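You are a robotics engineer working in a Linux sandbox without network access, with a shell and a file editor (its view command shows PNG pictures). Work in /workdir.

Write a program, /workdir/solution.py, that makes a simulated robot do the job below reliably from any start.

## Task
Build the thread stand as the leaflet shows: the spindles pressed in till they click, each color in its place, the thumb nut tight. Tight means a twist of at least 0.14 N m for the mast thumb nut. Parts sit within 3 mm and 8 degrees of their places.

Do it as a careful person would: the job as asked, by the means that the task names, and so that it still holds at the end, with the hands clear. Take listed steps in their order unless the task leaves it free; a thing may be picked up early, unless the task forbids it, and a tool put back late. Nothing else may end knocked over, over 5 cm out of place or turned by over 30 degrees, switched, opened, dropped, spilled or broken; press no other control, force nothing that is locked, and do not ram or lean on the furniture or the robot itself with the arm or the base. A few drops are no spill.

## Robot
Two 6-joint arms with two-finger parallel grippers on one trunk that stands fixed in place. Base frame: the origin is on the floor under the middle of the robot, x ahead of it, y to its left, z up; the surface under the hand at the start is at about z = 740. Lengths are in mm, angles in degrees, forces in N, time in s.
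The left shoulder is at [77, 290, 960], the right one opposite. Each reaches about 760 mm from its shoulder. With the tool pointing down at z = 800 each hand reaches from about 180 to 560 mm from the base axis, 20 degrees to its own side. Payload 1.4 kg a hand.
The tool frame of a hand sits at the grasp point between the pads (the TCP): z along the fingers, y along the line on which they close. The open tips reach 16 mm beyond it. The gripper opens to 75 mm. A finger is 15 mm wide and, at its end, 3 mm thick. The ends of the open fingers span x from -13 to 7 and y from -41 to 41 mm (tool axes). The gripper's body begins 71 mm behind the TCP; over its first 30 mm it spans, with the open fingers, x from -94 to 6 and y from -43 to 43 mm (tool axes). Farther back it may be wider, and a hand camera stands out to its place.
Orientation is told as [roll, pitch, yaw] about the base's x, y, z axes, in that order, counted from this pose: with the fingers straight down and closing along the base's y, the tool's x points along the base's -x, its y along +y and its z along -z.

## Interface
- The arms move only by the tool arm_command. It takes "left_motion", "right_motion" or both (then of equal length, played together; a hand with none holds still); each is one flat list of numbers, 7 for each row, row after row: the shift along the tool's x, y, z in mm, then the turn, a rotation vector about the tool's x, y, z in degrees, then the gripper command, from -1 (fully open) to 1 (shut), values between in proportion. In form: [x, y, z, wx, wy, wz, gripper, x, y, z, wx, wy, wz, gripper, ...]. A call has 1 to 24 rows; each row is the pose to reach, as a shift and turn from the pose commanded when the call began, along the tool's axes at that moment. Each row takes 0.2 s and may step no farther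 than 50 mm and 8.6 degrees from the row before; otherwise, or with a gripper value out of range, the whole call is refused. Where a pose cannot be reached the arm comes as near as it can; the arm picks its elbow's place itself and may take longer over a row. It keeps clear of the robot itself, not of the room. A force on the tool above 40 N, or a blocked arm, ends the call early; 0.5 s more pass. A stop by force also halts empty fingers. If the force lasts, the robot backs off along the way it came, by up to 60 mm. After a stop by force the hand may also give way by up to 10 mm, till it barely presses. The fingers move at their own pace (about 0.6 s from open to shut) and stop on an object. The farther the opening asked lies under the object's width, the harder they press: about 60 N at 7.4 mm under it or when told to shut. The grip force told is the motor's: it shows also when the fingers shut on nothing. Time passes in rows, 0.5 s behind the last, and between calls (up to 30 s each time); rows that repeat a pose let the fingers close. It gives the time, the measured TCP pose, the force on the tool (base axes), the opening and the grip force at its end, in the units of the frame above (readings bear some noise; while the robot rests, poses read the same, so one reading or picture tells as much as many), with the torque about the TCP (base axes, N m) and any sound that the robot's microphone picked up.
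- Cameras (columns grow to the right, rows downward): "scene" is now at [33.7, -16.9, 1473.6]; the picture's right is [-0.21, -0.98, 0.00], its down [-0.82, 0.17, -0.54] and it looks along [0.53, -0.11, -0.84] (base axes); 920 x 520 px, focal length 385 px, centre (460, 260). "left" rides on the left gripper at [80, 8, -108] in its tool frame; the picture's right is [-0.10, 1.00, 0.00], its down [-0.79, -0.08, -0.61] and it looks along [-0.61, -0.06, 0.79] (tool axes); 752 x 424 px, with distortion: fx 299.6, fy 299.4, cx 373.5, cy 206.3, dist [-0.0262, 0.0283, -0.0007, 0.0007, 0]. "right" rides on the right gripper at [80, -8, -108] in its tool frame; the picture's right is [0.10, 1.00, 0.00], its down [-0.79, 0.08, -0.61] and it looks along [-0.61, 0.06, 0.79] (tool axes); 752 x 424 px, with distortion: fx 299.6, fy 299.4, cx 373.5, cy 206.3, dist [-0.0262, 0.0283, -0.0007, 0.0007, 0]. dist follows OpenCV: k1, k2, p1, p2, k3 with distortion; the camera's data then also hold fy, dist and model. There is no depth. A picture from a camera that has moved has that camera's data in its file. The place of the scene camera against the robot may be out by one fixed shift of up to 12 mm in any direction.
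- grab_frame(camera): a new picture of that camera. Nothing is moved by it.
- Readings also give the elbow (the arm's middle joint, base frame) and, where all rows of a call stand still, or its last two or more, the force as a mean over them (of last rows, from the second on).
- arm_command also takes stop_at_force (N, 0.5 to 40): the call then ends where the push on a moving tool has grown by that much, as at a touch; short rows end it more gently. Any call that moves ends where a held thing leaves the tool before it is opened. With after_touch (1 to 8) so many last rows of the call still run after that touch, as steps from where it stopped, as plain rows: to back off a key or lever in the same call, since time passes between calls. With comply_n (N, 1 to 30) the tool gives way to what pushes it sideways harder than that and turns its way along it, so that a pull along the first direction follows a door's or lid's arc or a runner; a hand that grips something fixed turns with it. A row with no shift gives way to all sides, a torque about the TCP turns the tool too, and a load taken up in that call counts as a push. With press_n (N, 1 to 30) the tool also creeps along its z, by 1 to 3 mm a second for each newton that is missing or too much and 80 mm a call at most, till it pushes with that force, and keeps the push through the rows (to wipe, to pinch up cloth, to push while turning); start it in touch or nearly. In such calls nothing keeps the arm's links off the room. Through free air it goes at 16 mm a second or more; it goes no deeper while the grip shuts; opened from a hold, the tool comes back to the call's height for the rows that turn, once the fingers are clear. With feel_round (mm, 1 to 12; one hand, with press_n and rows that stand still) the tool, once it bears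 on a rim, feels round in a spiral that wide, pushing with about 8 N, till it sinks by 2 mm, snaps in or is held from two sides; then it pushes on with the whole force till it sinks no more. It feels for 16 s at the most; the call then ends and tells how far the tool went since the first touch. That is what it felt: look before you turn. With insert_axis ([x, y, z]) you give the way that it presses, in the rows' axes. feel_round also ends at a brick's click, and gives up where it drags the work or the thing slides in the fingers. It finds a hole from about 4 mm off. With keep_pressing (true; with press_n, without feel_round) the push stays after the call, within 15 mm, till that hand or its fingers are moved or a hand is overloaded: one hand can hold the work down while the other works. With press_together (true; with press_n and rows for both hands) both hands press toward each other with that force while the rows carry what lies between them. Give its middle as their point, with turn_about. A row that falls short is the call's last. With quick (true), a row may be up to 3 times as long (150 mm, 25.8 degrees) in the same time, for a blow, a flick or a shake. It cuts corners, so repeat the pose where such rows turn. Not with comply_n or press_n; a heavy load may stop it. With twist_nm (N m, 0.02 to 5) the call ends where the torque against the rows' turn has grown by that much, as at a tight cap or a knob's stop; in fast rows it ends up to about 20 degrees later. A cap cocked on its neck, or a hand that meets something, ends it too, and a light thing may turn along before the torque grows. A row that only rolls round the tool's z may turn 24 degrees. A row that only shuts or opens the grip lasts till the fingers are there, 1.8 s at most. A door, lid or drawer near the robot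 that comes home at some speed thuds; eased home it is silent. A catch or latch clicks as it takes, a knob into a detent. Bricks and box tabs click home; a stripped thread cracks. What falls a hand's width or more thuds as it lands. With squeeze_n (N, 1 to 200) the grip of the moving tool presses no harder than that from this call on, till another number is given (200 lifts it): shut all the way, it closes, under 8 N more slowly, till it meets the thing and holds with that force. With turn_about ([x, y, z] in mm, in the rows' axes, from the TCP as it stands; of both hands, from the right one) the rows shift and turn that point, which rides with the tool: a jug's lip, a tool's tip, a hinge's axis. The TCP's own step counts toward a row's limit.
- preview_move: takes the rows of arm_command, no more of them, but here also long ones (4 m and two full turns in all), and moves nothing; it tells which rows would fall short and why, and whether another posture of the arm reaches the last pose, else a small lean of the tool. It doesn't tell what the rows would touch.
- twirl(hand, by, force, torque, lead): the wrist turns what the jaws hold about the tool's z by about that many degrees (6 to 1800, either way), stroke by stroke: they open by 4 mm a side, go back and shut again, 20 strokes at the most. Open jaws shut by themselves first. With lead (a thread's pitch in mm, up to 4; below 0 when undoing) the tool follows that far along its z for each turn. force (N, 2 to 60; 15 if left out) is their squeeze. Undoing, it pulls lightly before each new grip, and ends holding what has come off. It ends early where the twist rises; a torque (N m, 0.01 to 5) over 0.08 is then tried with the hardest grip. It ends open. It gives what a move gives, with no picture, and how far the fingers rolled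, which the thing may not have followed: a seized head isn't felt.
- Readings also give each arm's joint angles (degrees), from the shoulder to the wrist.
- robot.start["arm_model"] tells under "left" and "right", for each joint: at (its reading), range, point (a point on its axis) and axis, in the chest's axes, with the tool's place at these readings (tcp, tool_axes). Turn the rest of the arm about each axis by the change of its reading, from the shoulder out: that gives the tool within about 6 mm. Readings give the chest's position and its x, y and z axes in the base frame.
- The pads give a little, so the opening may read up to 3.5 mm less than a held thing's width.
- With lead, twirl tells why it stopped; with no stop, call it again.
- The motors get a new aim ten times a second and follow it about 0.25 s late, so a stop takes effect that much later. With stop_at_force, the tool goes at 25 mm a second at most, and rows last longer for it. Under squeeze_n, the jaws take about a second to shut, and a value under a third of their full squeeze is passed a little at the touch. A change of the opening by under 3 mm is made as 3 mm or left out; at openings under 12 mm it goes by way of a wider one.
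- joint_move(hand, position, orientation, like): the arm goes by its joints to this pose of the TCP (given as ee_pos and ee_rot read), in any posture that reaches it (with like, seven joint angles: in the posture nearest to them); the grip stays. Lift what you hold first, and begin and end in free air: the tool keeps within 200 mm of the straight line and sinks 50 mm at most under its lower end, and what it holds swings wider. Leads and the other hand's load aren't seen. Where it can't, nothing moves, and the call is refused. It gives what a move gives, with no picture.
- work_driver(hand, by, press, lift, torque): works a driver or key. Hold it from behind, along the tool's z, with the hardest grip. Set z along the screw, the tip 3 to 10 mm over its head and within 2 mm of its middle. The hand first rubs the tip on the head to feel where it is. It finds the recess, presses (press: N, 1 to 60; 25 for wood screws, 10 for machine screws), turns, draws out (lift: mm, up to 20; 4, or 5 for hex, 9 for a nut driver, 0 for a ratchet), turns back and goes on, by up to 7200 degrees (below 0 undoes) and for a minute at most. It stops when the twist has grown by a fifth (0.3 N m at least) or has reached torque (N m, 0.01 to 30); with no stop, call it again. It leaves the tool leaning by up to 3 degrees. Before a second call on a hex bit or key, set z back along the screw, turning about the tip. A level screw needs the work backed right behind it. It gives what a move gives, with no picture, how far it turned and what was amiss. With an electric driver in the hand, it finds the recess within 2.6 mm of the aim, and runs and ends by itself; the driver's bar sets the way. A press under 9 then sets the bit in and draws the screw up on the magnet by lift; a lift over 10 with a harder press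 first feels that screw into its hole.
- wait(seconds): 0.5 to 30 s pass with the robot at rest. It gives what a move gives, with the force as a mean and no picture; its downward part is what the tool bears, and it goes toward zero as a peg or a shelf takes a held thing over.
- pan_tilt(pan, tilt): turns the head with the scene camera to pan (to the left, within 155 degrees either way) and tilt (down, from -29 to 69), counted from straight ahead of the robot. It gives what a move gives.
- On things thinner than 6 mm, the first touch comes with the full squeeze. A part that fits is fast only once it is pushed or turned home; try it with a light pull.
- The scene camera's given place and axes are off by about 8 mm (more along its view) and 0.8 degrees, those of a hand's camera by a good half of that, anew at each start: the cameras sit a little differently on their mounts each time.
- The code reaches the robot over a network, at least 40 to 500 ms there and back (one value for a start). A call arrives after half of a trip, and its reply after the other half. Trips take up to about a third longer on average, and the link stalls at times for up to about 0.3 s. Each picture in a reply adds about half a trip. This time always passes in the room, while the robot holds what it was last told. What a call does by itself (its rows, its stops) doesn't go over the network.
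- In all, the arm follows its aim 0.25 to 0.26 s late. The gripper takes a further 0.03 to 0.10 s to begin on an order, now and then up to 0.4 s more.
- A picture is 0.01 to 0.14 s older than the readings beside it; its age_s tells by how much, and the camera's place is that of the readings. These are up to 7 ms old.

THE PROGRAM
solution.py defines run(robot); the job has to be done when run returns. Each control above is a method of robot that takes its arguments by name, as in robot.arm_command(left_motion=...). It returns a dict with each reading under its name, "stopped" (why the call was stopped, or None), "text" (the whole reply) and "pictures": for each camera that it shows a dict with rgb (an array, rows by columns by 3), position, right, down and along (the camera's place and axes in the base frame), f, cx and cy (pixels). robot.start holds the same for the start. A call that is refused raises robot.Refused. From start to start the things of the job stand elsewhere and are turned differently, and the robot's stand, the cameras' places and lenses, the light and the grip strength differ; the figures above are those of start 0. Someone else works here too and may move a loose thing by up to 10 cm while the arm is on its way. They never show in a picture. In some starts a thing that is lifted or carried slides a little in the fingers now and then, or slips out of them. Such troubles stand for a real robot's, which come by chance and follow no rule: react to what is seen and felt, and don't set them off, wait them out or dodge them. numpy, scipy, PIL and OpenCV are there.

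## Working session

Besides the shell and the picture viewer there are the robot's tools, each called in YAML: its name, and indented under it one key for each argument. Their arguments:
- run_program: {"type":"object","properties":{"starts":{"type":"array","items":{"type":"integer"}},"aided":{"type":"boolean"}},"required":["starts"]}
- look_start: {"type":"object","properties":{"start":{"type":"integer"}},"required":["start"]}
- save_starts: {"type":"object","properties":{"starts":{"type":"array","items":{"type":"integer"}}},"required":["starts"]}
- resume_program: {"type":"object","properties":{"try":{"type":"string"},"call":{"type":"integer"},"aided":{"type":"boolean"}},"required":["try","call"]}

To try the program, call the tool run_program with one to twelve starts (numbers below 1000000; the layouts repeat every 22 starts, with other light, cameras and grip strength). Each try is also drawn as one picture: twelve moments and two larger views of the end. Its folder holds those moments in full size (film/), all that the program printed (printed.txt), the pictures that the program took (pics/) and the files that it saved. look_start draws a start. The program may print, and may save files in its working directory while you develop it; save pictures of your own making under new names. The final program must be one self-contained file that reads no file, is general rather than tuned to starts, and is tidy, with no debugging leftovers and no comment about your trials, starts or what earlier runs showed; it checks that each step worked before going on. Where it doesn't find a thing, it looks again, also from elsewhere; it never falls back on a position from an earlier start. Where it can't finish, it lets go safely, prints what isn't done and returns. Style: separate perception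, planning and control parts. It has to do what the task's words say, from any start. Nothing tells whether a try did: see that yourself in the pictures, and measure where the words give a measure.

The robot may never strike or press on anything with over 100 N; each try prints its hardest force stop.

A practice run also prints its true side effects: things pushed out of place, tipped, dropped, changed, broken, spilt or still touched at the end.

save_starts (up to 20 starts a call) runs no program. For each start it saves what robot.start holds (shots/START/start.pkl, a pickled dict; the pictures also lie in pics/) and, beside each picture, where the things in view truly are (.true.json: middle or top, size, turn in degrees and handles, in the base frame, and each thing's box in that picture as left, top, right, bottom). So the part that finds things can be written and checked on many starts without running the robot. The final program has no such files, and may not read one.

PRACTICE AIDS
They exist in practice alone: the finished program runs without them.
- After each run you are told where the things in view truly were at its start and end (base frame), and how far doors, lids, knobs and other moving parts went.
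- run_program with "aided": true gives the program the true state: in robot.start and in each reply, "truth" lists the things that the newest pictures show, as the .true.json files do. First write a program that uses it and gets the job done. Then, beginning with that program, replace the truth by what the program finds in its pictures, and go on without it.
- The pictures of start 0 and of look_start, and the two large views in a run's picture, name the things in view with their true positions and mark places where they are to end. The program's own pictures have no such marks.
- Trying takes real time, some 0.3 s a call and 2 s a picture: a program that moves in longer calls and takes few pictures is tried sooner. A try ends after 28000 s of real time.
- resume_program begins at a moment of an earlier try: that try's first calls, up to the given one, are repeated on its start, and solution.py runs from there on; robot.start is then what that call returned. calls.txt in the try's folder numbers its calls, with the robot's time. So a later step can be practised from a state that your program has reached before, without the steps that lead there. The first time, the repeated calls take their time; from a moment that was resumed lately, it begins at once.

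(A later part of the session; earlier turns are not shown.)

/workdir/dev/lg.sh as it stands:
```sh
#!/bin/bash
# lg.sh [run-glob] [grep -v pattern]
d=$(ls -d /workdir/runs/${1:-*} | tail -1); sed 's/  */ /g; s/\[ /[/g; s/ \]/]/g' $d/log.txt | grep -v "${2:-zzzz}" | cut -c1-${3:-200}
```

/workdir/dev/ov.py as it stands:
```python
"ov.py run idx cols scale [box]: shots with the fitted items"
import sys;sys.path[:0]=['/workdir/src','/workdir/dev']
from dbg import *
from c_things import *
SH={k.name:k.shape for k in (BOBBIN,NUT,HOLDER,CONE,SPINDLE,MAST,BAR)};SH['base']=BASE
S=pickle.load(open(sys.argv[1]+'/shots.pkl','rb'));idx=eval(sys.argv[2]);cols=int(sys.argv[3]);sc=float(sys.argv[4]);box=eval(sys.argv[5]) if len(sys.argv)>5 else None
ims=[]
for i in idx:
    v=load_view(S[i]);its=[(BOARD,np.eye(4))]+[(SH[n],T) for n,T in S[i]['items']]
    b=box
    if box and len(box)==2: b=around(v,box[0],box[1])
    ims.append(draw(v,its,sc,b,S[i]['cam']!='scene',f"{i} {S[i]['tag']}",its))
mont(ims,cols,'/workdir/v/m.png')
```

View /workdir/runs/046_start8/film.png

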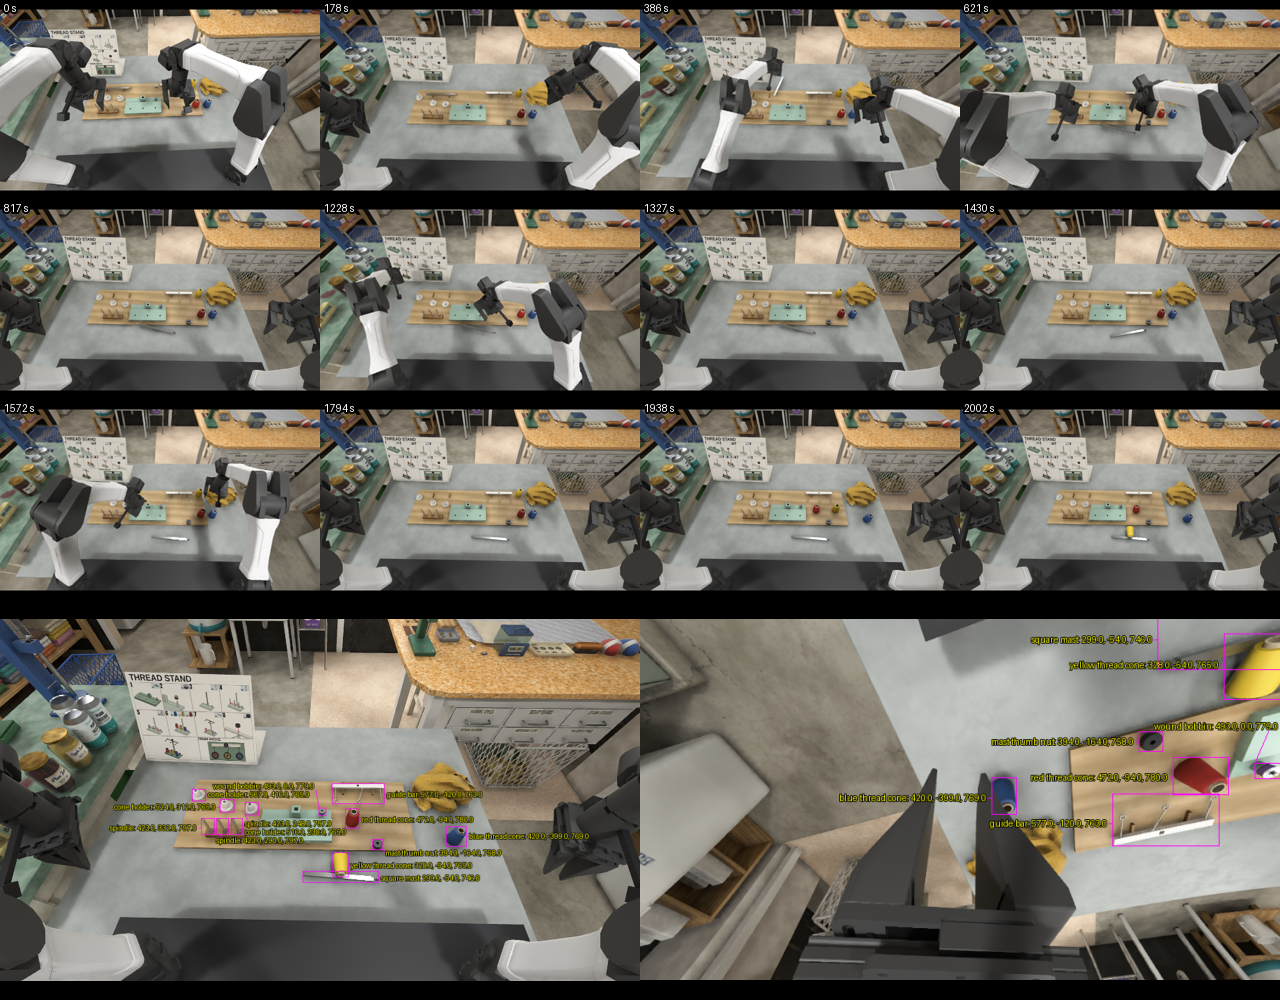

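```bash
cd /workdir && dev/lg.sh "046_start8" "anchor\|conclude\|lookout\| look \| base " 200 | awk -F'[# ]' '$2>255 && $2<900' | grep -v "ev 0 \|ev [0-9] " | head -120
```

```text
#257 closed mast w 11.5 g 52.1 off [-0.2 0.4 -0.5 -0.2 -0.2 -0.]
#261 INJECT drop mast [-116. -56. 67.]
#263 MISHAP the mast slipped out of the left hand @ check_hold < play < must_play < close < dropping < travel < carry_over < line_up < enter < put_in < install
#278 recognise mast [71] sup [0.31] lvl False lead 1.00 ev 16 - [-91. -190. 14.] err[11.1 -127.1 14.4] tilt 76.4/93
#281 recognise mast [71, 72] sup [0.18 0.5] lvl False lead 0.04 ev 42 - [-84. -231. 15.] err[18.6 -168.3 14.6] tilt 85.5/93
#284 recognise mast [71, 72, 73] sup [0.29 0.21 0.37] lvl True lead 0.54 ev 61 - [-87. -222. 6.] err[15.5 -159.4 6.3] tilt 90.0/93
#311 recognise mast [84] sup [0.55] lvl False lead 0.40 ev 34 - [27. -366. 12.] err[129.4 -303.4 11.8] tilt 68.8/93
#314 recognise mast [84, 85] sup [0.54 0.19] lvl False lead 0.11 ev 35 - [35. -366. 7.] err[137.6 -303.1 6.7] tilt 81.7/93
#318 recognise mast [84, 85, 86] sup [0.34 0.3 0.22] lvl True lead 0.77 ev 48 - [39. -365. -5.] err[141.6 -302.2 -5.] tilt 89.9/93
#320 recognise mast [87] sup [0.5] lvl False lead 1.00 ev 48 - [75. -369. 13.] err[177.7 -305.8 13.4] tilt 73.1/93
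#323 recognise mast [87, 88] sup [0.49 0.19] lvl False lead 0.45 ev 52 - [77. -368. 12.] err[179.3 -305.4 12.4] tilt 76.5/93
#327 recognise mast [87, 88, 89] sup [0.19 0.41 0.17] lvl False lead 0.21 ev 23 - [42. -371. 11.] err[144.7 -308.2 10.9] tilt 89.6/93
#339 recognise mast [94] sup [0.27] lvl True lead 0.45 ev 15 - [-91. -150. 6.] err[12. -87.1 6.] tilt 90.0/93
#343 recognise mast [96] sup [0.41] lvl False lead 0.04 ev 38 - [259. 444. 4.] err[361.8 507. 4.1] tilt 83.7/93
#345 recognise mast [96, 97] sup [0.4 0.17] lvl False lead 1.00 ev 31 - [259. 444. 4.] err[361.1 507.2 3.9] tilt 85.0/93
#347 recognise mast [98] sup [0.43] lvl False lead 0.64 ev 49 - [259. 478. 2.] err[361.9 541.3 2.] tilt 93.6/93
#350 recognise mast [98, 99] sup [0.2 0.54] lvl False lead 0.53 ev 49 - [270. 501. 38.] err[372.3 563.6 38.1] tilt 118.5/93
#353 recognise mast [98, 99, 100] sup [0.3 0.36 0.22] lvl False lead 0.36 ev 52 - [259. 484. 6.] err[361.1 547. 5.6] tilt 99.1/93
#360 MISHAP the mast doesn't show anywhere @ search_for < make_sure_of < bring_within_reach < fetch < install
#376 recognise mast [107] sup [0.33] lvl False lead 0.73 ev 19 - [-90. -189. 13.] err[12.6 -126. 12.7] tilt 75.0/93
#379 recognise mast [107, 108] sup [0.21 0.4] lvl False lead 0.07 ev 41 - [-82. -241. 13.] err[20.8 -178.2 12.6] tilt 90.6/93
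#386 recognise mast [111] sup [0.35] lvl False lead 0.45 ev 17 - [-88. 43. 34.] err[14.8 106. 34.3] tilt 112.3/93
#388 recognise mast [111, 112] sup [0.37 0.16] lvl True lead 0.50 ev 19 - [-68. 47. 24.] err[34.1 110.3 24.5] tilt 90.0/93
#398 recognise mast [116] sup [0.28] lvl False lead 1.00 ev 12 - [120. -365. 8.] err[222.9 -302.5 7.8] tilt 110.9/93
#419 recognise mast [123, 124] sup [0.31 0.21] lvl True lead 0.20 ev 23 - [20. -365. -5.] err[122.1 -302.4 -5.3] tilt 90.1/93
#423 recognise mast [126] sup [0.55] lvl False lead 0.93 ev 49 - [77. -368. 11.] err[179.9 -305.1 10.9] tilt 80.1/93
#425 recognise mast [126, 127] sup [0.22 0.45] lvl False lead 0.12 ev 28 - [90. -364. 7.] err[193. -300.8 7.2] tilt 96.1/93
#429 recognise mast [126, 127, 128] sup [0.46 0.27 0.11] lvl False lead 0.73 ev 44 - [87. -367. 9.] err[189.3 -304. 8.5] tilt 87.5/93
#433 recognise mast [130] sup [0.39] lvl True lead 0.13 ev 32 - [-92. -277. 6.] err[10.5 -213.5 5.8] tilt 90.0/93
#436 recognise mast [130, 131] sup [0.42 0.24] lvl True lead 0.33 ev 41 - [-90. -275. 5.] err[12.3 -211.8 5.1] tilt 89.9/93
#440 recognise mast [130, 131, 132] sup [0.36 0.15 0.3] lvl True lead 0.42 ev 37 - [-81. -282. 6.] err[21.6 -219.1 6.1] tilt 90.1/93
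#443 recognise mast [133] sup [0.32] lvl True lead 1.00 ev 27 - [-88. -145. 6.] err[14.7 -82.2 6.1] tilt 89.9/93
#446 recognise mast [133, 134] sup [0.33 0.3] lvl True lead 0.01 ev 44 - [-75. -148. 6.] err[27.9 -85.4 5.5] tilt 89.8/93
#450 recognise mast [136] sup [0.39] lvl False lead 1.00 ev 35 - [258. 457. 4.] err[360.6 520.3 4.] tilt 98.5/93
#452 recognise mast [136, 137] sup [0.23 0.24] lvl False lead 1.00 ev 14 - [258. 457. 4.] err[360.5 519.8 4.2] tilt 99.4/93
#454 recognise mast [138] sup [0.33] lvl True lead 0.11 ev 34 - [256. 485. -5.] err[358.5 548.3 -5.3] tilt 90.0/93
#457 recognise mast [138, 139] sup [0.23 0.26] lvl False lead 0.03 ev 17 - [249. 478. 5.] err[351.2 540.6 4.8] tilt 83.8/93
#461 MISHAP the mast doesn't show anywhere @ search_for < make_sure_of < bring_within_reach < fetch < install
#477 recognise mast [145] sup [0.36] lvl False lead 1.00 ev 24 - [-91. -186. 14.] err[11.4 -123.2 14.3] tilt 77.5/93
#480 recognise mast [145, 146] sup [0.19 0.37] lvl False lead 0.25 ev 32 - [-81. -244. 12.] err[21.1 -181.5 11.8] tilt 91.4/93
#487 recognise mast [149] sup [0.37] lvl False lead 0.40 ev 19 - [-89. 43. 37.] err[13.7 105.6 36.7] tilt 119.4/93
#489 recognise mast [149, 150] sup [0.37 0.15] lvl True lead 0.35 ev 17 - [-69. 49. 25.] err[33.7 112.4 24.7] tilt 90.0/93
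#494 recognise mast [152] sup [0.32] lvl False lead 0.67 ev 10 - [-113. -552. 42.] err[-10.6 -489.2 42.1] tilt 64.9/93
#516 recognise mast [160] sup [0.28] lvl False lead 0.93 ev 13 - [88. -372. 39.] err[190.1 -308.7 38.6] tilt 64.7/93
#524 recognise mast [163] sup [0.5] lvl False lead 0.02 ev 32 - [47. -366. 9.] err[149.1 -302.7 8.8] tilt 91.7/93
#526 recognise mast [163, 164] sup [0.48 0.3] lvl False lead 0.38 ev 51 - [51. -366. 4.] err[153.5 -302.8 4.2] tilt 90.8/93
#530 recognise mast [163, 164, 165] sup [0.49 0.37 0.31] lvl False lead 0.61 ev 78 - [57. -366. 5.] err[159.4 -303. 4.7] tilt 90.5/93
#537 recognise mast [168] sup [0.39] lvl False lead 0.10 ev 27 - [-95. -260. 9.] err[7.8 -197.3 8.5] tilt 93.7/93
#540 recognise mast [168, 169] sup [0.35 0.31] lvl True lead 0.34 ev 34 - [-81. -304. 6.] err[21.5 -240.5 6.] tilt 90.1/93
#543 recognise mast [170] sup [0.29] lvl False lead 1.00 ev 17 - [-90. -155. 13.] err[12.8 -92. 13.1] tilt 87.6/93
#549 recognise mast [173] sup [0.32] lvl True lead 0.54 ev 30 - [256. 475. -5.] err[358.9 537.9 -5.1] tilt 90.0/93
#552 recognise mast [173, 174] sup [0.18 0.53] lvl False lead 0.36 ev 41 - [269. 499. 39.] err[371.7 562.4 38.7] tilt 118.5/93
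#555 recognise mast [173, 174, 175] sup [0.42 0.17 0.47] lvl False lead 0.37 ev 117 SURE [256. 485. 3.] err[358.2 547.6 2.7] tilt 93.6/93
#555 PLAN mast [256. 485. 3.] left final=False cost 11.2 az8 tilt51 lean-50 hold az0 tilt110 lean0 to [-146. 168. -5.]
#561 WEAK find mast sup 0.23 n 226 err[359.1 547.3 3.9] tilt 92.7/93
#562 MISHAP the mast isn't where it was @ take < fetch < install
#567 recognise mast [177] sup [0.34] lvl False lead 0.03 ev 35 - [249. 470. 8.] err[351.5 532.9 8.1] tilt 82.3/93
#569 recognise mast [177, 178] sup [0.34 0.36] lvl False lead 0.63 ev 70 - [255. 470. 6.] err[357.1 532.8 6.] tilt 83.0/93
#574 recognise mast [179] sup [0.42] lvl False lead 0.61 ev 16 - [-60. -9. 11.] err[42.2 54.2 10.6] tilt 89.7/93
#577 recognise mast [179, 180] sup [0.36 0.43] lvl False lead 0.11 ev 33 - [-64. -7. 14.] err[38.3 56. 14.3] tilt 90.1/93
#580 recognise mast [179, 180, 181] sup [0.28 0.65 0.61] lvl False lead 0.41 ev 90 SURE [-65. -9. 14.] err[37.8 54.4 14.4] tilt 89.9/93
#580 PLAN mast [-65. -9. 14.] None
#580 MISHAP no hand can get at the mast @ make_room < fetch < install
#591 recognise mast [182, 183] sup [0.21 0.41] lvl False lead 0.11 ev 29 - [-95. -33. 12.] err[7.4 29.7 11.9] tilt 86.7/93
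#594 recognise mast [182, 183, 184] sup [0.21 0.37 0.23] lvl False lead 0.04 ev 35 - [-95. -35. 11.] err[7.2 28.2 11.1] tilt 86.4/93
#597 recognise mast [185] sup [0.74] lvl True lead 0.15 ev 81 - [-110. -90. -5.] err[-7.2 -27.3 -5.] tilt 90.0/93
#601 recognise mast [185, 186] sup [0.69 0.42] lvl True lead 0.07 ev 118 - [-104. -69. -4.] err[-1.7 -5.6 -4.5] tilt 90.3/93
#604 recognise mast [185, 186, 187] sup [0.63 0.53 0.48] lvl False lead 0.16 ev 173 SURE [-105. -75. 1.] err[-2.6 -11.7 0.8] tilt 92.8/93
#604 PLAN mast [-105. -75. 1.] left final=True cost 3.5 az73 tilt13 lean1 hold az0 tilt80 lean0 to [39. 0. 10.]
#617 closed mast w 11.5 g 51.5 off [0.1 -0.7 1.2 0.2 -0.1 0.3]
#621 INJECT drop mast [-57. -106. 91.]
#623 MISHAP the mast slipped out of the left hand @ check_hold < play < must_play < close < dropping < travel < carry_over < line_up < enter < put_in < install
#630 recognise mast [191] sup [0.61] lvl True lead 0.99 ev 109 SURE [-126. -124. -5.] err[0.1 0.7 -0.2] tilt 90.0/90
#630 PLAN mast [-126. -124. -5.] left final=True cost 4.5 az102 tilt10 lean-0 hold az0 tilt80 lean0 to [39. 0. 10.]
#641 closed mast w 11.2 g 51.9 off [-0.2 -0.2 -0. -0.1 -0.1 -0.1]
#645 INJECT drop mast [-87. -133. 83.]
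#647 MISHAP the mast slipped out of the left hand @ check_hold < play < must_play < close < dropping < travel < carry_over < line_up < enter < put_in < install
#654 recognise mast [195] sup [0.51] lvl False lead 0.38 ev 38 - [-159. -162. 36.] err[-3. -28.4 41.4] tilt 97.3/90
#657 recognise mast [195, 196] sup [0.29 0.34] lvl True lead 0.40 ev 22 - [-82. -128. -5.] err[73.2 5.5 -0.2] tilt 90.3/90
#678 recognise mast [204, 205] sup [0.03 0.44] lvl False lead 1.00 ev 18 - [-94. -502. 41.] err[61.2 -368.3 46.4] tilt 108.3/90
#686 recognise mast [208] sup [0.48] lvl False lead 0.23 ev 31 - [51. -367. 14.] err[206.7 -232.5 18.9] tilt 76.4/90
#688 recognise mast [208, 209] sup [0.3 0.38] lvl True lead 0.29 ev 53 - [50. -365. -5.] err[205.9 -231.4 0.4] tilt 89.9/90
#694 recognise mast [212] sup [0.28] lvl False lead 1.00 ev 18 - [-91. -241. 5.] err[64.9 -106.5 9.8] tilt 83.6/90
#701 recognise mast [215] sup [0.52] lvl False lead 0.17 ev 27 - [12. -365. 12.] err[167.3 -230.7 16.6] tilt 62.9/90
#704 recognise mast [215, 216] sup [0.15 0.4] lvl False lead 0.13 ev 32 - [31. -374. 13.] err[186.4 -239.6 18.4] tilt 85.9/90
#707 recognise mast [215, 216, 217] sup [0.35 0.36 0.32] lvl True lead 0.23 ev 68 - [50. -366. -6.] err[205.2 -232.2 -0.7] tilt 89.8/90
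#714 recognise mast [220] sup [0.53] lvl False lead 0.87 ev 38 - [-158. -160. 36.] err[-2.1 -26.5 41.1] tilt 97.8/90
#717 recognise mast [220, 221] sup [0.33 0.39] lvl True lead 0.38 ev 31 - [-82. -123. -5.] err[73.1 11.5 -0.1] tilt 90.0/90
#722 recognise mast [223] sup [0.4] lvl False lead 1.00 ev 35 - [257. 451. 6.] err[412.4 584.6 11.1] tilt 84.3/90
#726 recognise mast [225] sup [0.34] lvl True lead 0.60 ev 30 - [251. 465. -5.] err[406.8 599.1 -0.2] tilt 90.0/90
#729 recognise mast [225, 226] sup [0.23 0.32] lvl False lead 0.49 ev 32 - [257. 484. 6.] err[412.2 617.6 10.6] tilt 84.1/90
#737 MISHAP the mast doesn't show anywhere @ search_for < make_sure_of < bring_within_reach < fetch < install
#745 recognise mast [230] sup [0.33] lvl False lead 0.59 ev 22 - [-140. -144. 8.] err[15.3 -9.7 13.4] tilt 92.2/90
#748 recognise mast [230, 231] sup [0.28 0.38] lvl True lead 0.35 ev 25 - [-82. -125. -5.] err[73.1 8.7 -0.3] tilt 90.1/90
#753 recognise mast [233] sup [0.42] lvl False lead 0.94 ev 30 - [-94. -244. 8.] err[61.6 -109.6 12.8] tilt 91.1/90
#756 recognise mast [233, 234] sup [0.31 0.18] lvl False lead 0.17 ev 21 - [-87. -227. 14.] err[68.5 -92.7 18.7] tilt 86.3/90
#776 recognise mast [243] sup [0.46] lvl False lead 0.31 ev 30 - [49. -366. 11.] err[204.1 -231.8 16.2] tilt 77.2/90
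#778 recognise mast [243, 244] sup [0.49 0.44] lvl True lead 0.48 ev 88 SURE [56. -366. -6.] err[211. -232.1 -0.6] tilt 90.0/90
#778 PLAN mast [56. -366. -6.] None
#782 PLAN blue cone [-7. -395. 20.] right final=False cost 0.0 az-0 tilt35 lean-0 hold az0 tilt35 lean0 to [-38. -476. -11.]
#791 closed blue cone w 37.5 g 22.4 off [1.3 0.6 -0.2 0.3 -0.1 0.1]
#801 set_down blue cone err[1. 0.5 0.6] tilt 1.4/0
#801 PLAN mast [56. -366. -6.] None
#803 moved? blue cone
#805 recognise blue cone [248] sup [0.85] lvl True lead 0.67 ev 188 SURE [-33. -479. 20.] err[0.9 -0.4 -0.1] tilt 0.1/0
#805 PLAN red cone [-10. -323. 31.] right final=False cost 0.1 az10 tilt35 lean-0 hold az0 tilt35 lean0 to [18. -175. 0.]
#816 closed red cone w 38.1 g 23.4 off [0.5 0.2 0.3 0. -0.1 -0.1]
#827 set_down red cone err[0.4 0.2 0.6] tilt 0.3/0
#827 PLAN mast [56. -366. -6.] None
#829 moved? red cone
#831 recognise red cone [252] sup [0.77] lvl True lead 0.59 ev 159 SURE [18. -174. 32.] err[0.3 0.1 0.5] tilt 0.4/0
#831 PLAN yellow cone [144. -333. 31.] right final=False cost 0.0 az10 tilt35 lean-0 hold az0 tilt35 lean0 to [19. -295. 0.]
#842 closed yellow cone w 37.8 g 22.8 off [0.8 -0.1 0.8 -0.1 -0.4 -0.3]
#854 set_down yellow cone err[-0.3 0.5 0.9] tilt 1.1/0
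#854 PLAN mast [56. -366. -6.] None
#856 moved? yellow cone
#858 recognise yellow cone [256] sup [0.71] lvl True lead 0.75 ev 146 SURE [23. -295. 32.] err[0. 0.1 0.8] tilt 1.1/0
#858 PLAN yellow cone [23. -295. 32.] right final=False cost 1.1 az10 tilt41 lean0 hold az0 tilt40 lean0 to [-144. -58. -11.]
#869 closed yellow cone w 38.4 g 24.2 off [-0.9 -0.4 -1.4 -0.2 0.1 0.1]
#872 ! arm_command stopped in row 5 (right hand): the held thing left the tool; the commanded pose is now the measured one
```

```bash
cd /workdir && export OMP_NUM_THREADS=1 OPENBLAS_NUM_THREADS=1 && python3 dev/ov.py runs/046_start8 "[195,196,71,185]" 2 1 && sed -n 1,282p src/c_things.py
```

```text
from functools import lru_cache
from itertools import product
import numpy as np
from a_geometry import *
from c_shapes import *

# ======================================================================== the gripper and the kit

FULL_OPENING = 75.0
FINGERTIP = np.array([7.0, 0, 15.2])  # the edge of the shut fingers that is lowest when they point down and outward
FOREARM_RADIUS = 55.0
FOREARM = Shape().rod((0, 0, -40), (0, 0, 290), FOREARM_RADIUS)


def camera_mount(side):
    along, right = unit([-0.6093, -0.06 * side, 0.7906]), unit([-0.0977 * side, 0.9952, 0])
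    down = unit(np.cross(along, right))
    return pose(np.c_[np.cross(down, along), down, along], (81.2, 7.3 * side, -107.9))


def finger_outline(opening):
    """The edges of the fingers that the hand's camera sees clearly, in the tool's frame."""
    corners = np.array([(8.4, 22.3, -48), (7.3, 7.8, -10.7), (7.6, 2.85, 15.8), (7.6, 0, 15.8), (-6, 0, 14.8),
                        (-43.6, 1.8, -30)]) + opening / 2 * Y
    return Shape().outline(corners, closed=False).outline(corners * (1, -1, 1), closed=False)


@lru_cache(None)
def gripper_shape(opening):
    """The fingers and the gripper's body, in the tool's frame."""
    sections = [((-6, 7.5), 3, 15.7), ((-27.5, 7.5), 8, -10.5), ((-64, 8.5), 25, -54)]
    shape = Shape()
    for side in (-1, 1):
        for pair in zip(sections, sections[1:]):
            shape.hull([(x, side * (opening / 2 + y), z) for xs, thick, z in pair for x in xs for y in (0, thick)])
    shape.block((-94, 9), (-opening / 2 - 26, opening / 2 + 26), (-75, -54))
    return shape.block((-94, 9), (-46, 46), (-100, -66))


@lru_cache(None)
def hand_shape(side, opening):
    """All that moves with the tool and may hit things, with some room to spare round the camera and the wrist."""
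    shape, mount = Shape(), camera_mount(side)
    for corners in gripper_shape(opening).corners:
        shape.hull(corners)
    shape.block((-12, 12), (-12, 12), (-26, -1), mount).rod((-20, 0, -135), apply(mount, -14 * Z), 8)
    return shape.rod((-44, 0, -100), (-44, 0, -140), 40).rod((-44, 0, -135), (-44, 0, -200), 88)


# The world's frame lies on the parts board, under the middle of the base as it is laid out;
# x points away from the robot. The base's own frame starts out the same.
TABLE = -11.0
BOARD_X, BOARD_Y = (-76.3, 183.0), (-359.7, 359.7)
RACK_SEATS = [at(-31.5, y, 16.0) for y in (168.0, 210.0, 252.0)]
MAST_ON_BEARERS = pose(turn_about(X, 90), (133.5, 290.5, 14.0))
BAR_ON_BEARERS = at(153.0, -200.0, 8.0)

SPINDLE_SEATS = [at(-25.5, y, 18.0) for y in (75.0, 0.0, -75.0)]
BOBBIN_SEAT, PIN_TOP = at(38.5, -80.0, 22.0), 39.5
MAST_SEAT, SOCKET_TOP = at(38.5, 0.0, 10.0), 40.0
SPINDLE_FOOT, SPINDLE_TOP, COLLAR, FLANGE = -14.0, 74.0, 4.0, 4.0
MAST_SHOULDER, TENON_TOP, STUD_TOP, BAR_THICKNESS = 191.0, 198.0, 211.0, 8.0
THREAD_START = 5.5  # how far above the bar the nut takes on the thread


def base_shape():
    shape = Shape().box((-56.5, 18.2), (-109.8, 109.8), (2.7, 18)).box((18.2, 56), (-109.8, 109.8), (2.7, 9.7))
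    for seat in SPINDLE_SEATS:
        shape.rim(4.25, 18, seat[:2, 3])
    shape.box((25.6, 51.4), (-12.9, 12.9), (9.7, SOCKET_TOP)).rectangle((32.1, 44.9), (-6.4, 6.4), SOCKET_TOP)
    pin = BOBBIN_SEAT[:2, 3]
    return shape.frustum((7.8, 9.7), (7.8, 22), pin).frustum((2.65, 22), (2.65, PIN_TOP), pin)


def bar_shape():
    shape = Shape().box((-9, 9), (-88, 88), (0, BAR_THICKNESS)).rectangle((-4.35, 4.35), (-4.35, 4.35), BAR_THICKNESS)
    for root, eye in ((75, 75), (-12, 0), (-75, -75)):
        shape.rod((-9, root, 4), (-59, eye, 4), 1.3).rod((-64, eye, 2.8), (-64, eye, 5.2), 6.2)
        shape.rim(6, 4.5, (-64, eye)).rim(4, 4.5, (-64, eye))
    return shape


BASE = base_shape()
BOARD = Shape().box(BOARD_X, BOARD_Y, (TABLE, -0.2), foot=False).box((-43.4, -19.4), (150.2, 270.1), (0, 15.8))
BOARD_PLAN = Shape().block(BOARD_X, BOARD_Y, (-999, 999))
RACK = Shape().block((-43.4, -19.4), (150.2, 270.1), (0, 15.8))
BEARERS = Shape()
for bearer_xs, bearer_y in (((118, 149), 245), ((118, 149), 135), ((125, 168), -155), ((125, 168), -245)):
    BEARERS.block(bearer_xs, (bearer_y - 3.5, bearer_y + 3.5), (0, 8))
TABLE_TOP = Shape().block((-900, 900), (-1200, 1200), (TABLE - 100, TABLE))
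BEYOND_TABLE = Shape().block((-500, 600), (630, 900), (TABLE, 220)).block((-500, 600), (720, 900), (TABLE, 370))
TRUNK = (Shape().block((-200, 60), (-50, 50), (700, 1400))  # in the robot's frame
         .block((-200, 180), (-420, 420), (856, 897))
         .rod((60, 300, 893), (60, 300, 1010), 64).rod((60, -300, 893), (60, -300, 1010), 64))


def support_level(point):
    on_board = BOARD_X[0] < point[0] < BOARD_X[1] and BOARD_Y[0] < point[1] < BOARD_Y[1]
    return 0.0 if on_board else TABLE


class Grip:
    """A way to hold a part: the point on it that lies depth beyond the TCP, and the tool's angles, in a frame on it.

    Fingers that close with a cant or a twist turn the part till it lies flat on the pads; span is the room that it
    takes up between them at first. A makeshift grip only serves to move the part to a handier place.
    """

    def __init__(self, point, width, depth, tilt, lean=0.0, azimuth=0.0, cant=0.0, twist=0.0, span=None, cost=0.0,
                 makeshift=False, frame=np.eye(4)):
        R = turn_about(Z, azimuth) @ turn_about(X, lean) @ turn_about(-Y, tilt) @ DOWN
        tool = pose(R, point) @ at(0, 0, -depth)
        self.holding, self.closing = frame @ tool, frame @ moved(tool, np.array([0, 0, 0, cant, 0, twist]), point)
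        self.width, self.span, self.cant, self.twist = width, span or width, cant, twist
        self.cost, self.makeshift = cost, makeshift

    def fits(self, opening):
        """Whether fingers that stop at this opening hold the part as meant."""
        return opening > 2.5 if self.width is None else max(self.width - 4.5, self.width / 4) < opening < self.width + 3


def scoops(height, span, depth):
    """Grips that take a round part anyhow, from whatever side a hand can reach."""
    return [Grip(height * Z, None, depth, tilt, lean, span=span, cost=20, makeshift=True)
            for tilt in range(-165, 181, 15) for lean in steps(80, 20)]


def over_tips(height, depth, tilt):
    """The point on a part's axis at which a grip keeps the fingertips at this height."""
    return Z * (height + (15.7 - depth) * abs(np.cos(np.radians(tilt))) + 7.5 * abs(np.sin(np.radians(tilt))))


def depth_for(overlap, tilt):
    """The depth of a grip at which the fingertips reach so far past a part's axis."""
    sine, cosine = np.sin(np.radians(tilt)), np.cos(np.radians(tilt))
    length, width = (15.7, 7.5) if sine * cosine > 0 else (15.2, 6.0)
    return length - (overlap - width * abs(cosine)) / abs(sine)


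def rod_grips(width, overlaps, balance, twists=(), frames=(np.eye(4),)):
    """Makeshift grips, from either end, on a rod that lies about; it runs along the z axis of the frames.

    overlaps maps heights on the rod to how far the fingertips reach past its axis.
    """
    slants = (0, 20, -20, 35, -35, 46, -46, 54, -54, 62, -62, 70, -70)
    turns = [*product(steps(60, 15), [0]), *product(steps(20, 20), twists)]
    return [Grip(height * Z, width, depth_for(overlaps[height], upright + slant), upright + slant, cant=cant,
                 twist=twist, span=width + abs(cant) * (width + 12) / 54, makeshift=True, frame=frame,
                 cost=4 + (cant / 20) ** 2 + (twist / 15) ** 2 + abs(height - balance) / 18 + (slant / 40) ** 2)
            for frame, upright, slant, height, (cant, twist) in product(frames, (90, -90), slants, overlaps, turns)]


def level_frames(point, azimuth):
    """The two frames at the point whose z axis lies level toward the azimuth, and whose y axis lies level too."""
    return pose(turn_about(Z, azimuth) @ turn_about(Y, 90) @ turn_about(Z, (0, 180)), point)


def tilt_cost(tilt, best=35):
    return ((tilt - best) / 25) ** 2 if 0 <= tilt <= 70 else 4.0


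class Kind:
    """A sort of part.

    play is the room that the open fingers leave it on each side; wobble, the degrees by which it may lie askew on the
    pads; slack, the mm and degrees by which it may be off when seated. entries are the heights above its seat at which
    it meets an opening, and touch is the force that feels it into them. rests maps the tilts at which it may be set
    down to the tilts at which it then lies. shades bounds the logarithm of its brightness over that of the table.
    symmetry counts the turns about its axis that leave it the same.
    """

    def __init__(self, name, shape, grips, squeeze, play, wobble, slack, entries, rests, touch=2.5, shades=(-3, 3),
                 symmetry=36):
        self.name, self.shape, self.grips, self.squeeze, self.play = name, shape, grips, squeeze, play
        self.wobble, self.slack, self.rests, self.shades = wobble, slack, rests, shades
        self.entries, self.entry, self.touch = entries, entries[0], touch
        self.sound = np.array([not grip.makeshift for grip in grips])
        self.round = symmetry > 4
        self.stands = self.round and 0 in rests
        self.turns = pose(turn_about(Z, np.arange(symmetry) * 360 / symmetry))

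    def like(self, goal, T):
        """Of the poses in which such a part looks as it does at goal, the one nearest to T."""
        if self.round:
            return pose(swing(axis_of(T), axis_of(goal)) @ axes_of(T), place_of(goal))
        goals = goal @ self.turns
        return goals[norm(difference(goals, T)[:, 3:]).argmin()]

    def lying(self, point, R):
        """The pose of such a part, turned by R, on a level support at point."""
        lowest = (self.shape.samples @ R.T)[:, 2].min()
        return pose(R, np.array(point, float) - (R @ self.shape.middle) * (1, 1, 0) - lowest * Z)

    def resting(self, point, tilt, azimuth):
        return self.lying(point, turn_about(Z, azimuth) @ turn_about(Y, tilt))

    def usual_rests(self):
        """The poses in which such a part mostly lies, round the origin."""
        tilt = min(self.rests)
        return [self.resting(np.zeros(3), tilt, azimuth)
                for azimuth in range(0, 1 if self.round and not tilt else 360, 6)]


# The logarithms of red over green and of green over blue.
TINTS = {"red": (1.0, 0.05), "yellow": (0.18, 1.0), "blue": (-0.35, -0.5), "purple": (0.35, -0.6), None: (0.0, 0.02)}
COLOURS = ("red", "yellow", "blue")
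LOW_TILTS, ALL_TILTS = range(0, 66, 5), range(-170, 181, 10)
STEEP_TILTS = [tilt for tilt in ALL_TILTS if tilt not in LOW_TILTS]

BOBBIN = Kind(
    "bobbin",
    Shape().frustum((10.25, 0), (10.25, 1)).frustum((9.8, 1), (9.8, 10.6), rims=(False, False))
    .frustum((10.25, 10.6), (10.25, 11.6)).rim(3.1, 0).rim(3.1, 11.6),
    [Grip(over_tips(1, 11, tilt), 20.5, 11, tilt, cost=tilt_cost(tilt, 25)) for tilt in LOW_TILTS]
    + [Grip(5.8 * Z, 20.5, 9, tilt, cost=4) for tilt in ALL_TILTS] + scoops(5.8, 24, 11),
    squeeze=20, play=7, wobble=2, slack=(0.3, 0.5), entries=[PIN_TOP - BOBBIN_SEAT[2, 3]], rests={0: 0, 25: 0, 90: 90})
NUT = Kind(
    "thumb nut",
    Shape().frustum((7, 0), (7, 5)).frustum((14.4, 5), (14.4, 14), rims=(True, False))
    .frustum((14.4, 14), (13.6, 15), rims=(False, True)).rim(3.9, 15).rim(3.9, 0),
    [Grip(over_tips(2, 10, tilt), 28, 10, tilt, cost=tilt_cost(tilt)) for tilt in LOW_TILTS]
    + [Grip(10 * Z, 28, depth, tilt, cost=4, makeshift=True) for tilt in ALL_TILTS for depth in (6, 12.5)]
    + scoops(10, 32, 11),
    squeeze=25, play=7, wobble=2, slack=((0.3, 0.3, 3), 1), rests={0: 0, 20: 0, 90: 90}, shades=(-4, -0.65),
    entries=[STUD_TOP - MAST_SHOULDER - BAR_THICKNESS - THREAD_START], touch=1.5)
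HOLDER = Kind(
    "cone holder",
    Shape().frustum((21, 0), (21, FLANGE)).frustum((11.25, FLANGE), (9.85, 26.3), rims=(True, False))
    .frustum((9.85, 26.3), (8.5, 28.6), rims=(False, True)).rim(5.1, 28.6).rim(5.1, 0),
    [Grip(over_tips(height, depth, tilt), 21, depth, tilt, cost=tilt_cost(tilt) + cost)
     for tilt in LOW_TILTS for height, depth, cost in ((7, 6, 0), (13, 10, 2))]
    + [Grip(19 * Z, 21, 8, tilt, cost=3, makeshift=True) for tilt in ALL_TILTS]
    + [Grip(height * Z, 21, depth, tilt, cant=cant, span=21 + abs(cant) / 4, cost=(cant / 25) ** 2 + depth / 2,
            makeshift=True)
       for tilt in range(20, 90, 3) for cant in (-40, -30, -18, 0, 18, 30, 40)
       for height, depth in ((21, 9), (25, 11), (26, 13))]
    + scoops(14, 44, 11),
    squeeze=20, play=6, wobble=1.5, slack=(0.4, 0.5), entries=[SPINDLE_TOP - COLLAR], rests={0: 0, 28: 0, 115: 115},
    touch=2.0, shades=(-0.15, 3))
CONE = Kind(
    "cone",
    Shape().frustum((22.1, 4.3), (16.6, 54), rims=(True, False)).frustum((16.6, 54), (15, 57), rims=(False, True))
    .frustum((9.7, 57), (9.7, 62)).rim(7.3, 62).frustum((14.5, 0), (14.5, 4.3), rims=(True, False)).rim(12, 0),
    [Grip(height * Z, 45 - 0.22 * height, 4, tilt, cost=tilt_cost(tilt)) for tilt in [*LOW_TILTS, *STEEP_TILTS]
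     for height in (30, 40)] + scoops(30, 60, 8),
    squeeze=25, play=8, wobble=2.5, slack=(1, 2), entries=[SPINDLE_TOP - COLLAR - FLANGE], rests={0: 0, 96.3: 96.3})
SPINDLE = Kind(
    "spindle",
    Shape().frustum((4, -12.7), (4, 0)).frustum((8, 0), (8, COLLAR)).frustum((4, COLLAR), (4, 72), rims=(True, False))
    .frustum((4, 72), (2.2, SPINDLE_TOP), rims=(False, True)),
    [Grip(height * Z, 8, 4, tilt, cost=tilt_cost(tilt) + cost) for tilt in range(15, 66, 5)
     for height, cost in ((38, 0), (52, 0.5))]
    + [Grip(height * Z, 8, depth, tilt, cost=tilt_cost(tilt) + depth / 2) for tilt in range(55, 71, 3)
       for height in (26, 38) for depth in (11, 13)]
    + rod_grips(8, {16: 5.6, 30: 5, 55: 3.7, 60: 2.6}, 30),
    squeeze=60, play=8, wobble=0.7, slack=(0, 0), entries=[-SPINDLE_FOOT], rests={93: 93})
MAST = Kind(
    "mast",
    Shape().box((-6, 6), (-6, 6), (1, MAST_SHOULDER)).box((-4, 4), (-4, 4), (MAST_SHOULDER, TENON_TOP))
    .frustum((2.9, TENON_TOP), (2.9, STUD_TOP)),
    [Grip(height * Z, 12, depth, tilt, twist=twist,
          cost=((tilt - 60) / 40) ** 2 + (twist / 25) ** 2 + abs(height - 95) / 40 + (depth - 5) / 8)
     for tilt in range(50, 131, 10) for height in (75, 95, 112, 130) for depth in (5, 10, 12)
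     for twist in (-36, -30, -24, -12, 0, 12, 24, 30, 36)]
    + rod_grips(12, dict.fromkeys(range(14, 180, 27), 4), 95, twists=(-24, 24)),
    squeeze=60, play=9, wobble=0.5, slack=(0.2, (0.6, 0.6, 1.5)), entries=[SOCKET_TOP - MAST_SEAT[2, 3]],
    rests={90: 90}, symmetry=4)
BAR = Kind(
    "guide bar",
    bar_shape(),
    [Grip((-24, -8.4, 4), 2.5, depth, tilt, lean, azimuth=-13.5, cost=tilt_cost(tilt, 40) + (lean / 30) ** 2 + cost)
     for tilt in LOW_TILTS for lean in steps(40, 10) for depth, cost in ((8, 0), (13, 3))]
    + [Grip((-24, -8.4, 4), 2.5, depth_for(3, 90 - tilt), tilt, azimuth=-13.5, cost=5) for tilt in range(15, 51, 5)]
    + [Grip((-24, 8.4, -4), 2.5, depth_for(3, 45), 45, azimuth=13.5, makeshift=True, frame=pose(turn_about(X, 180)))]
    + rod_grips(2.5, {15: 3, 36: 3}, 0, frames=level_frames((-9, -12, 4), 166.5))
    + rod_grips(18, dict.fromkeys((-45, 12, 45), 2.8), 0, frames=level_frames((0, 0, 4), 90)),
    squeeze=50, play=8, wobble=3, slack=(0.3, (0.7, 0.7, 2.5)), rests={0: 0, 90: 90, 180: 180}, shades=(-0.15, 3),
    symmetry=1, entries=[STUD_TOP - MAST_SHOULDER, TENON_TOP - MAST_SHOULDER], touch=1.5)

FINISHED_STAND = [(MAST.shape, MAST_SEAT), (BAR.shape, MAST_SEAT @ at(0, 0, MAST_SHOULDER)),
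                  *((kind.shape, seat @ at(0, 0, z)) for seat in SPINDLE_SEATS
                    for kind, z in ((SPINDLE, 0), (CONE, COLLAR + FLANGE)))]
```

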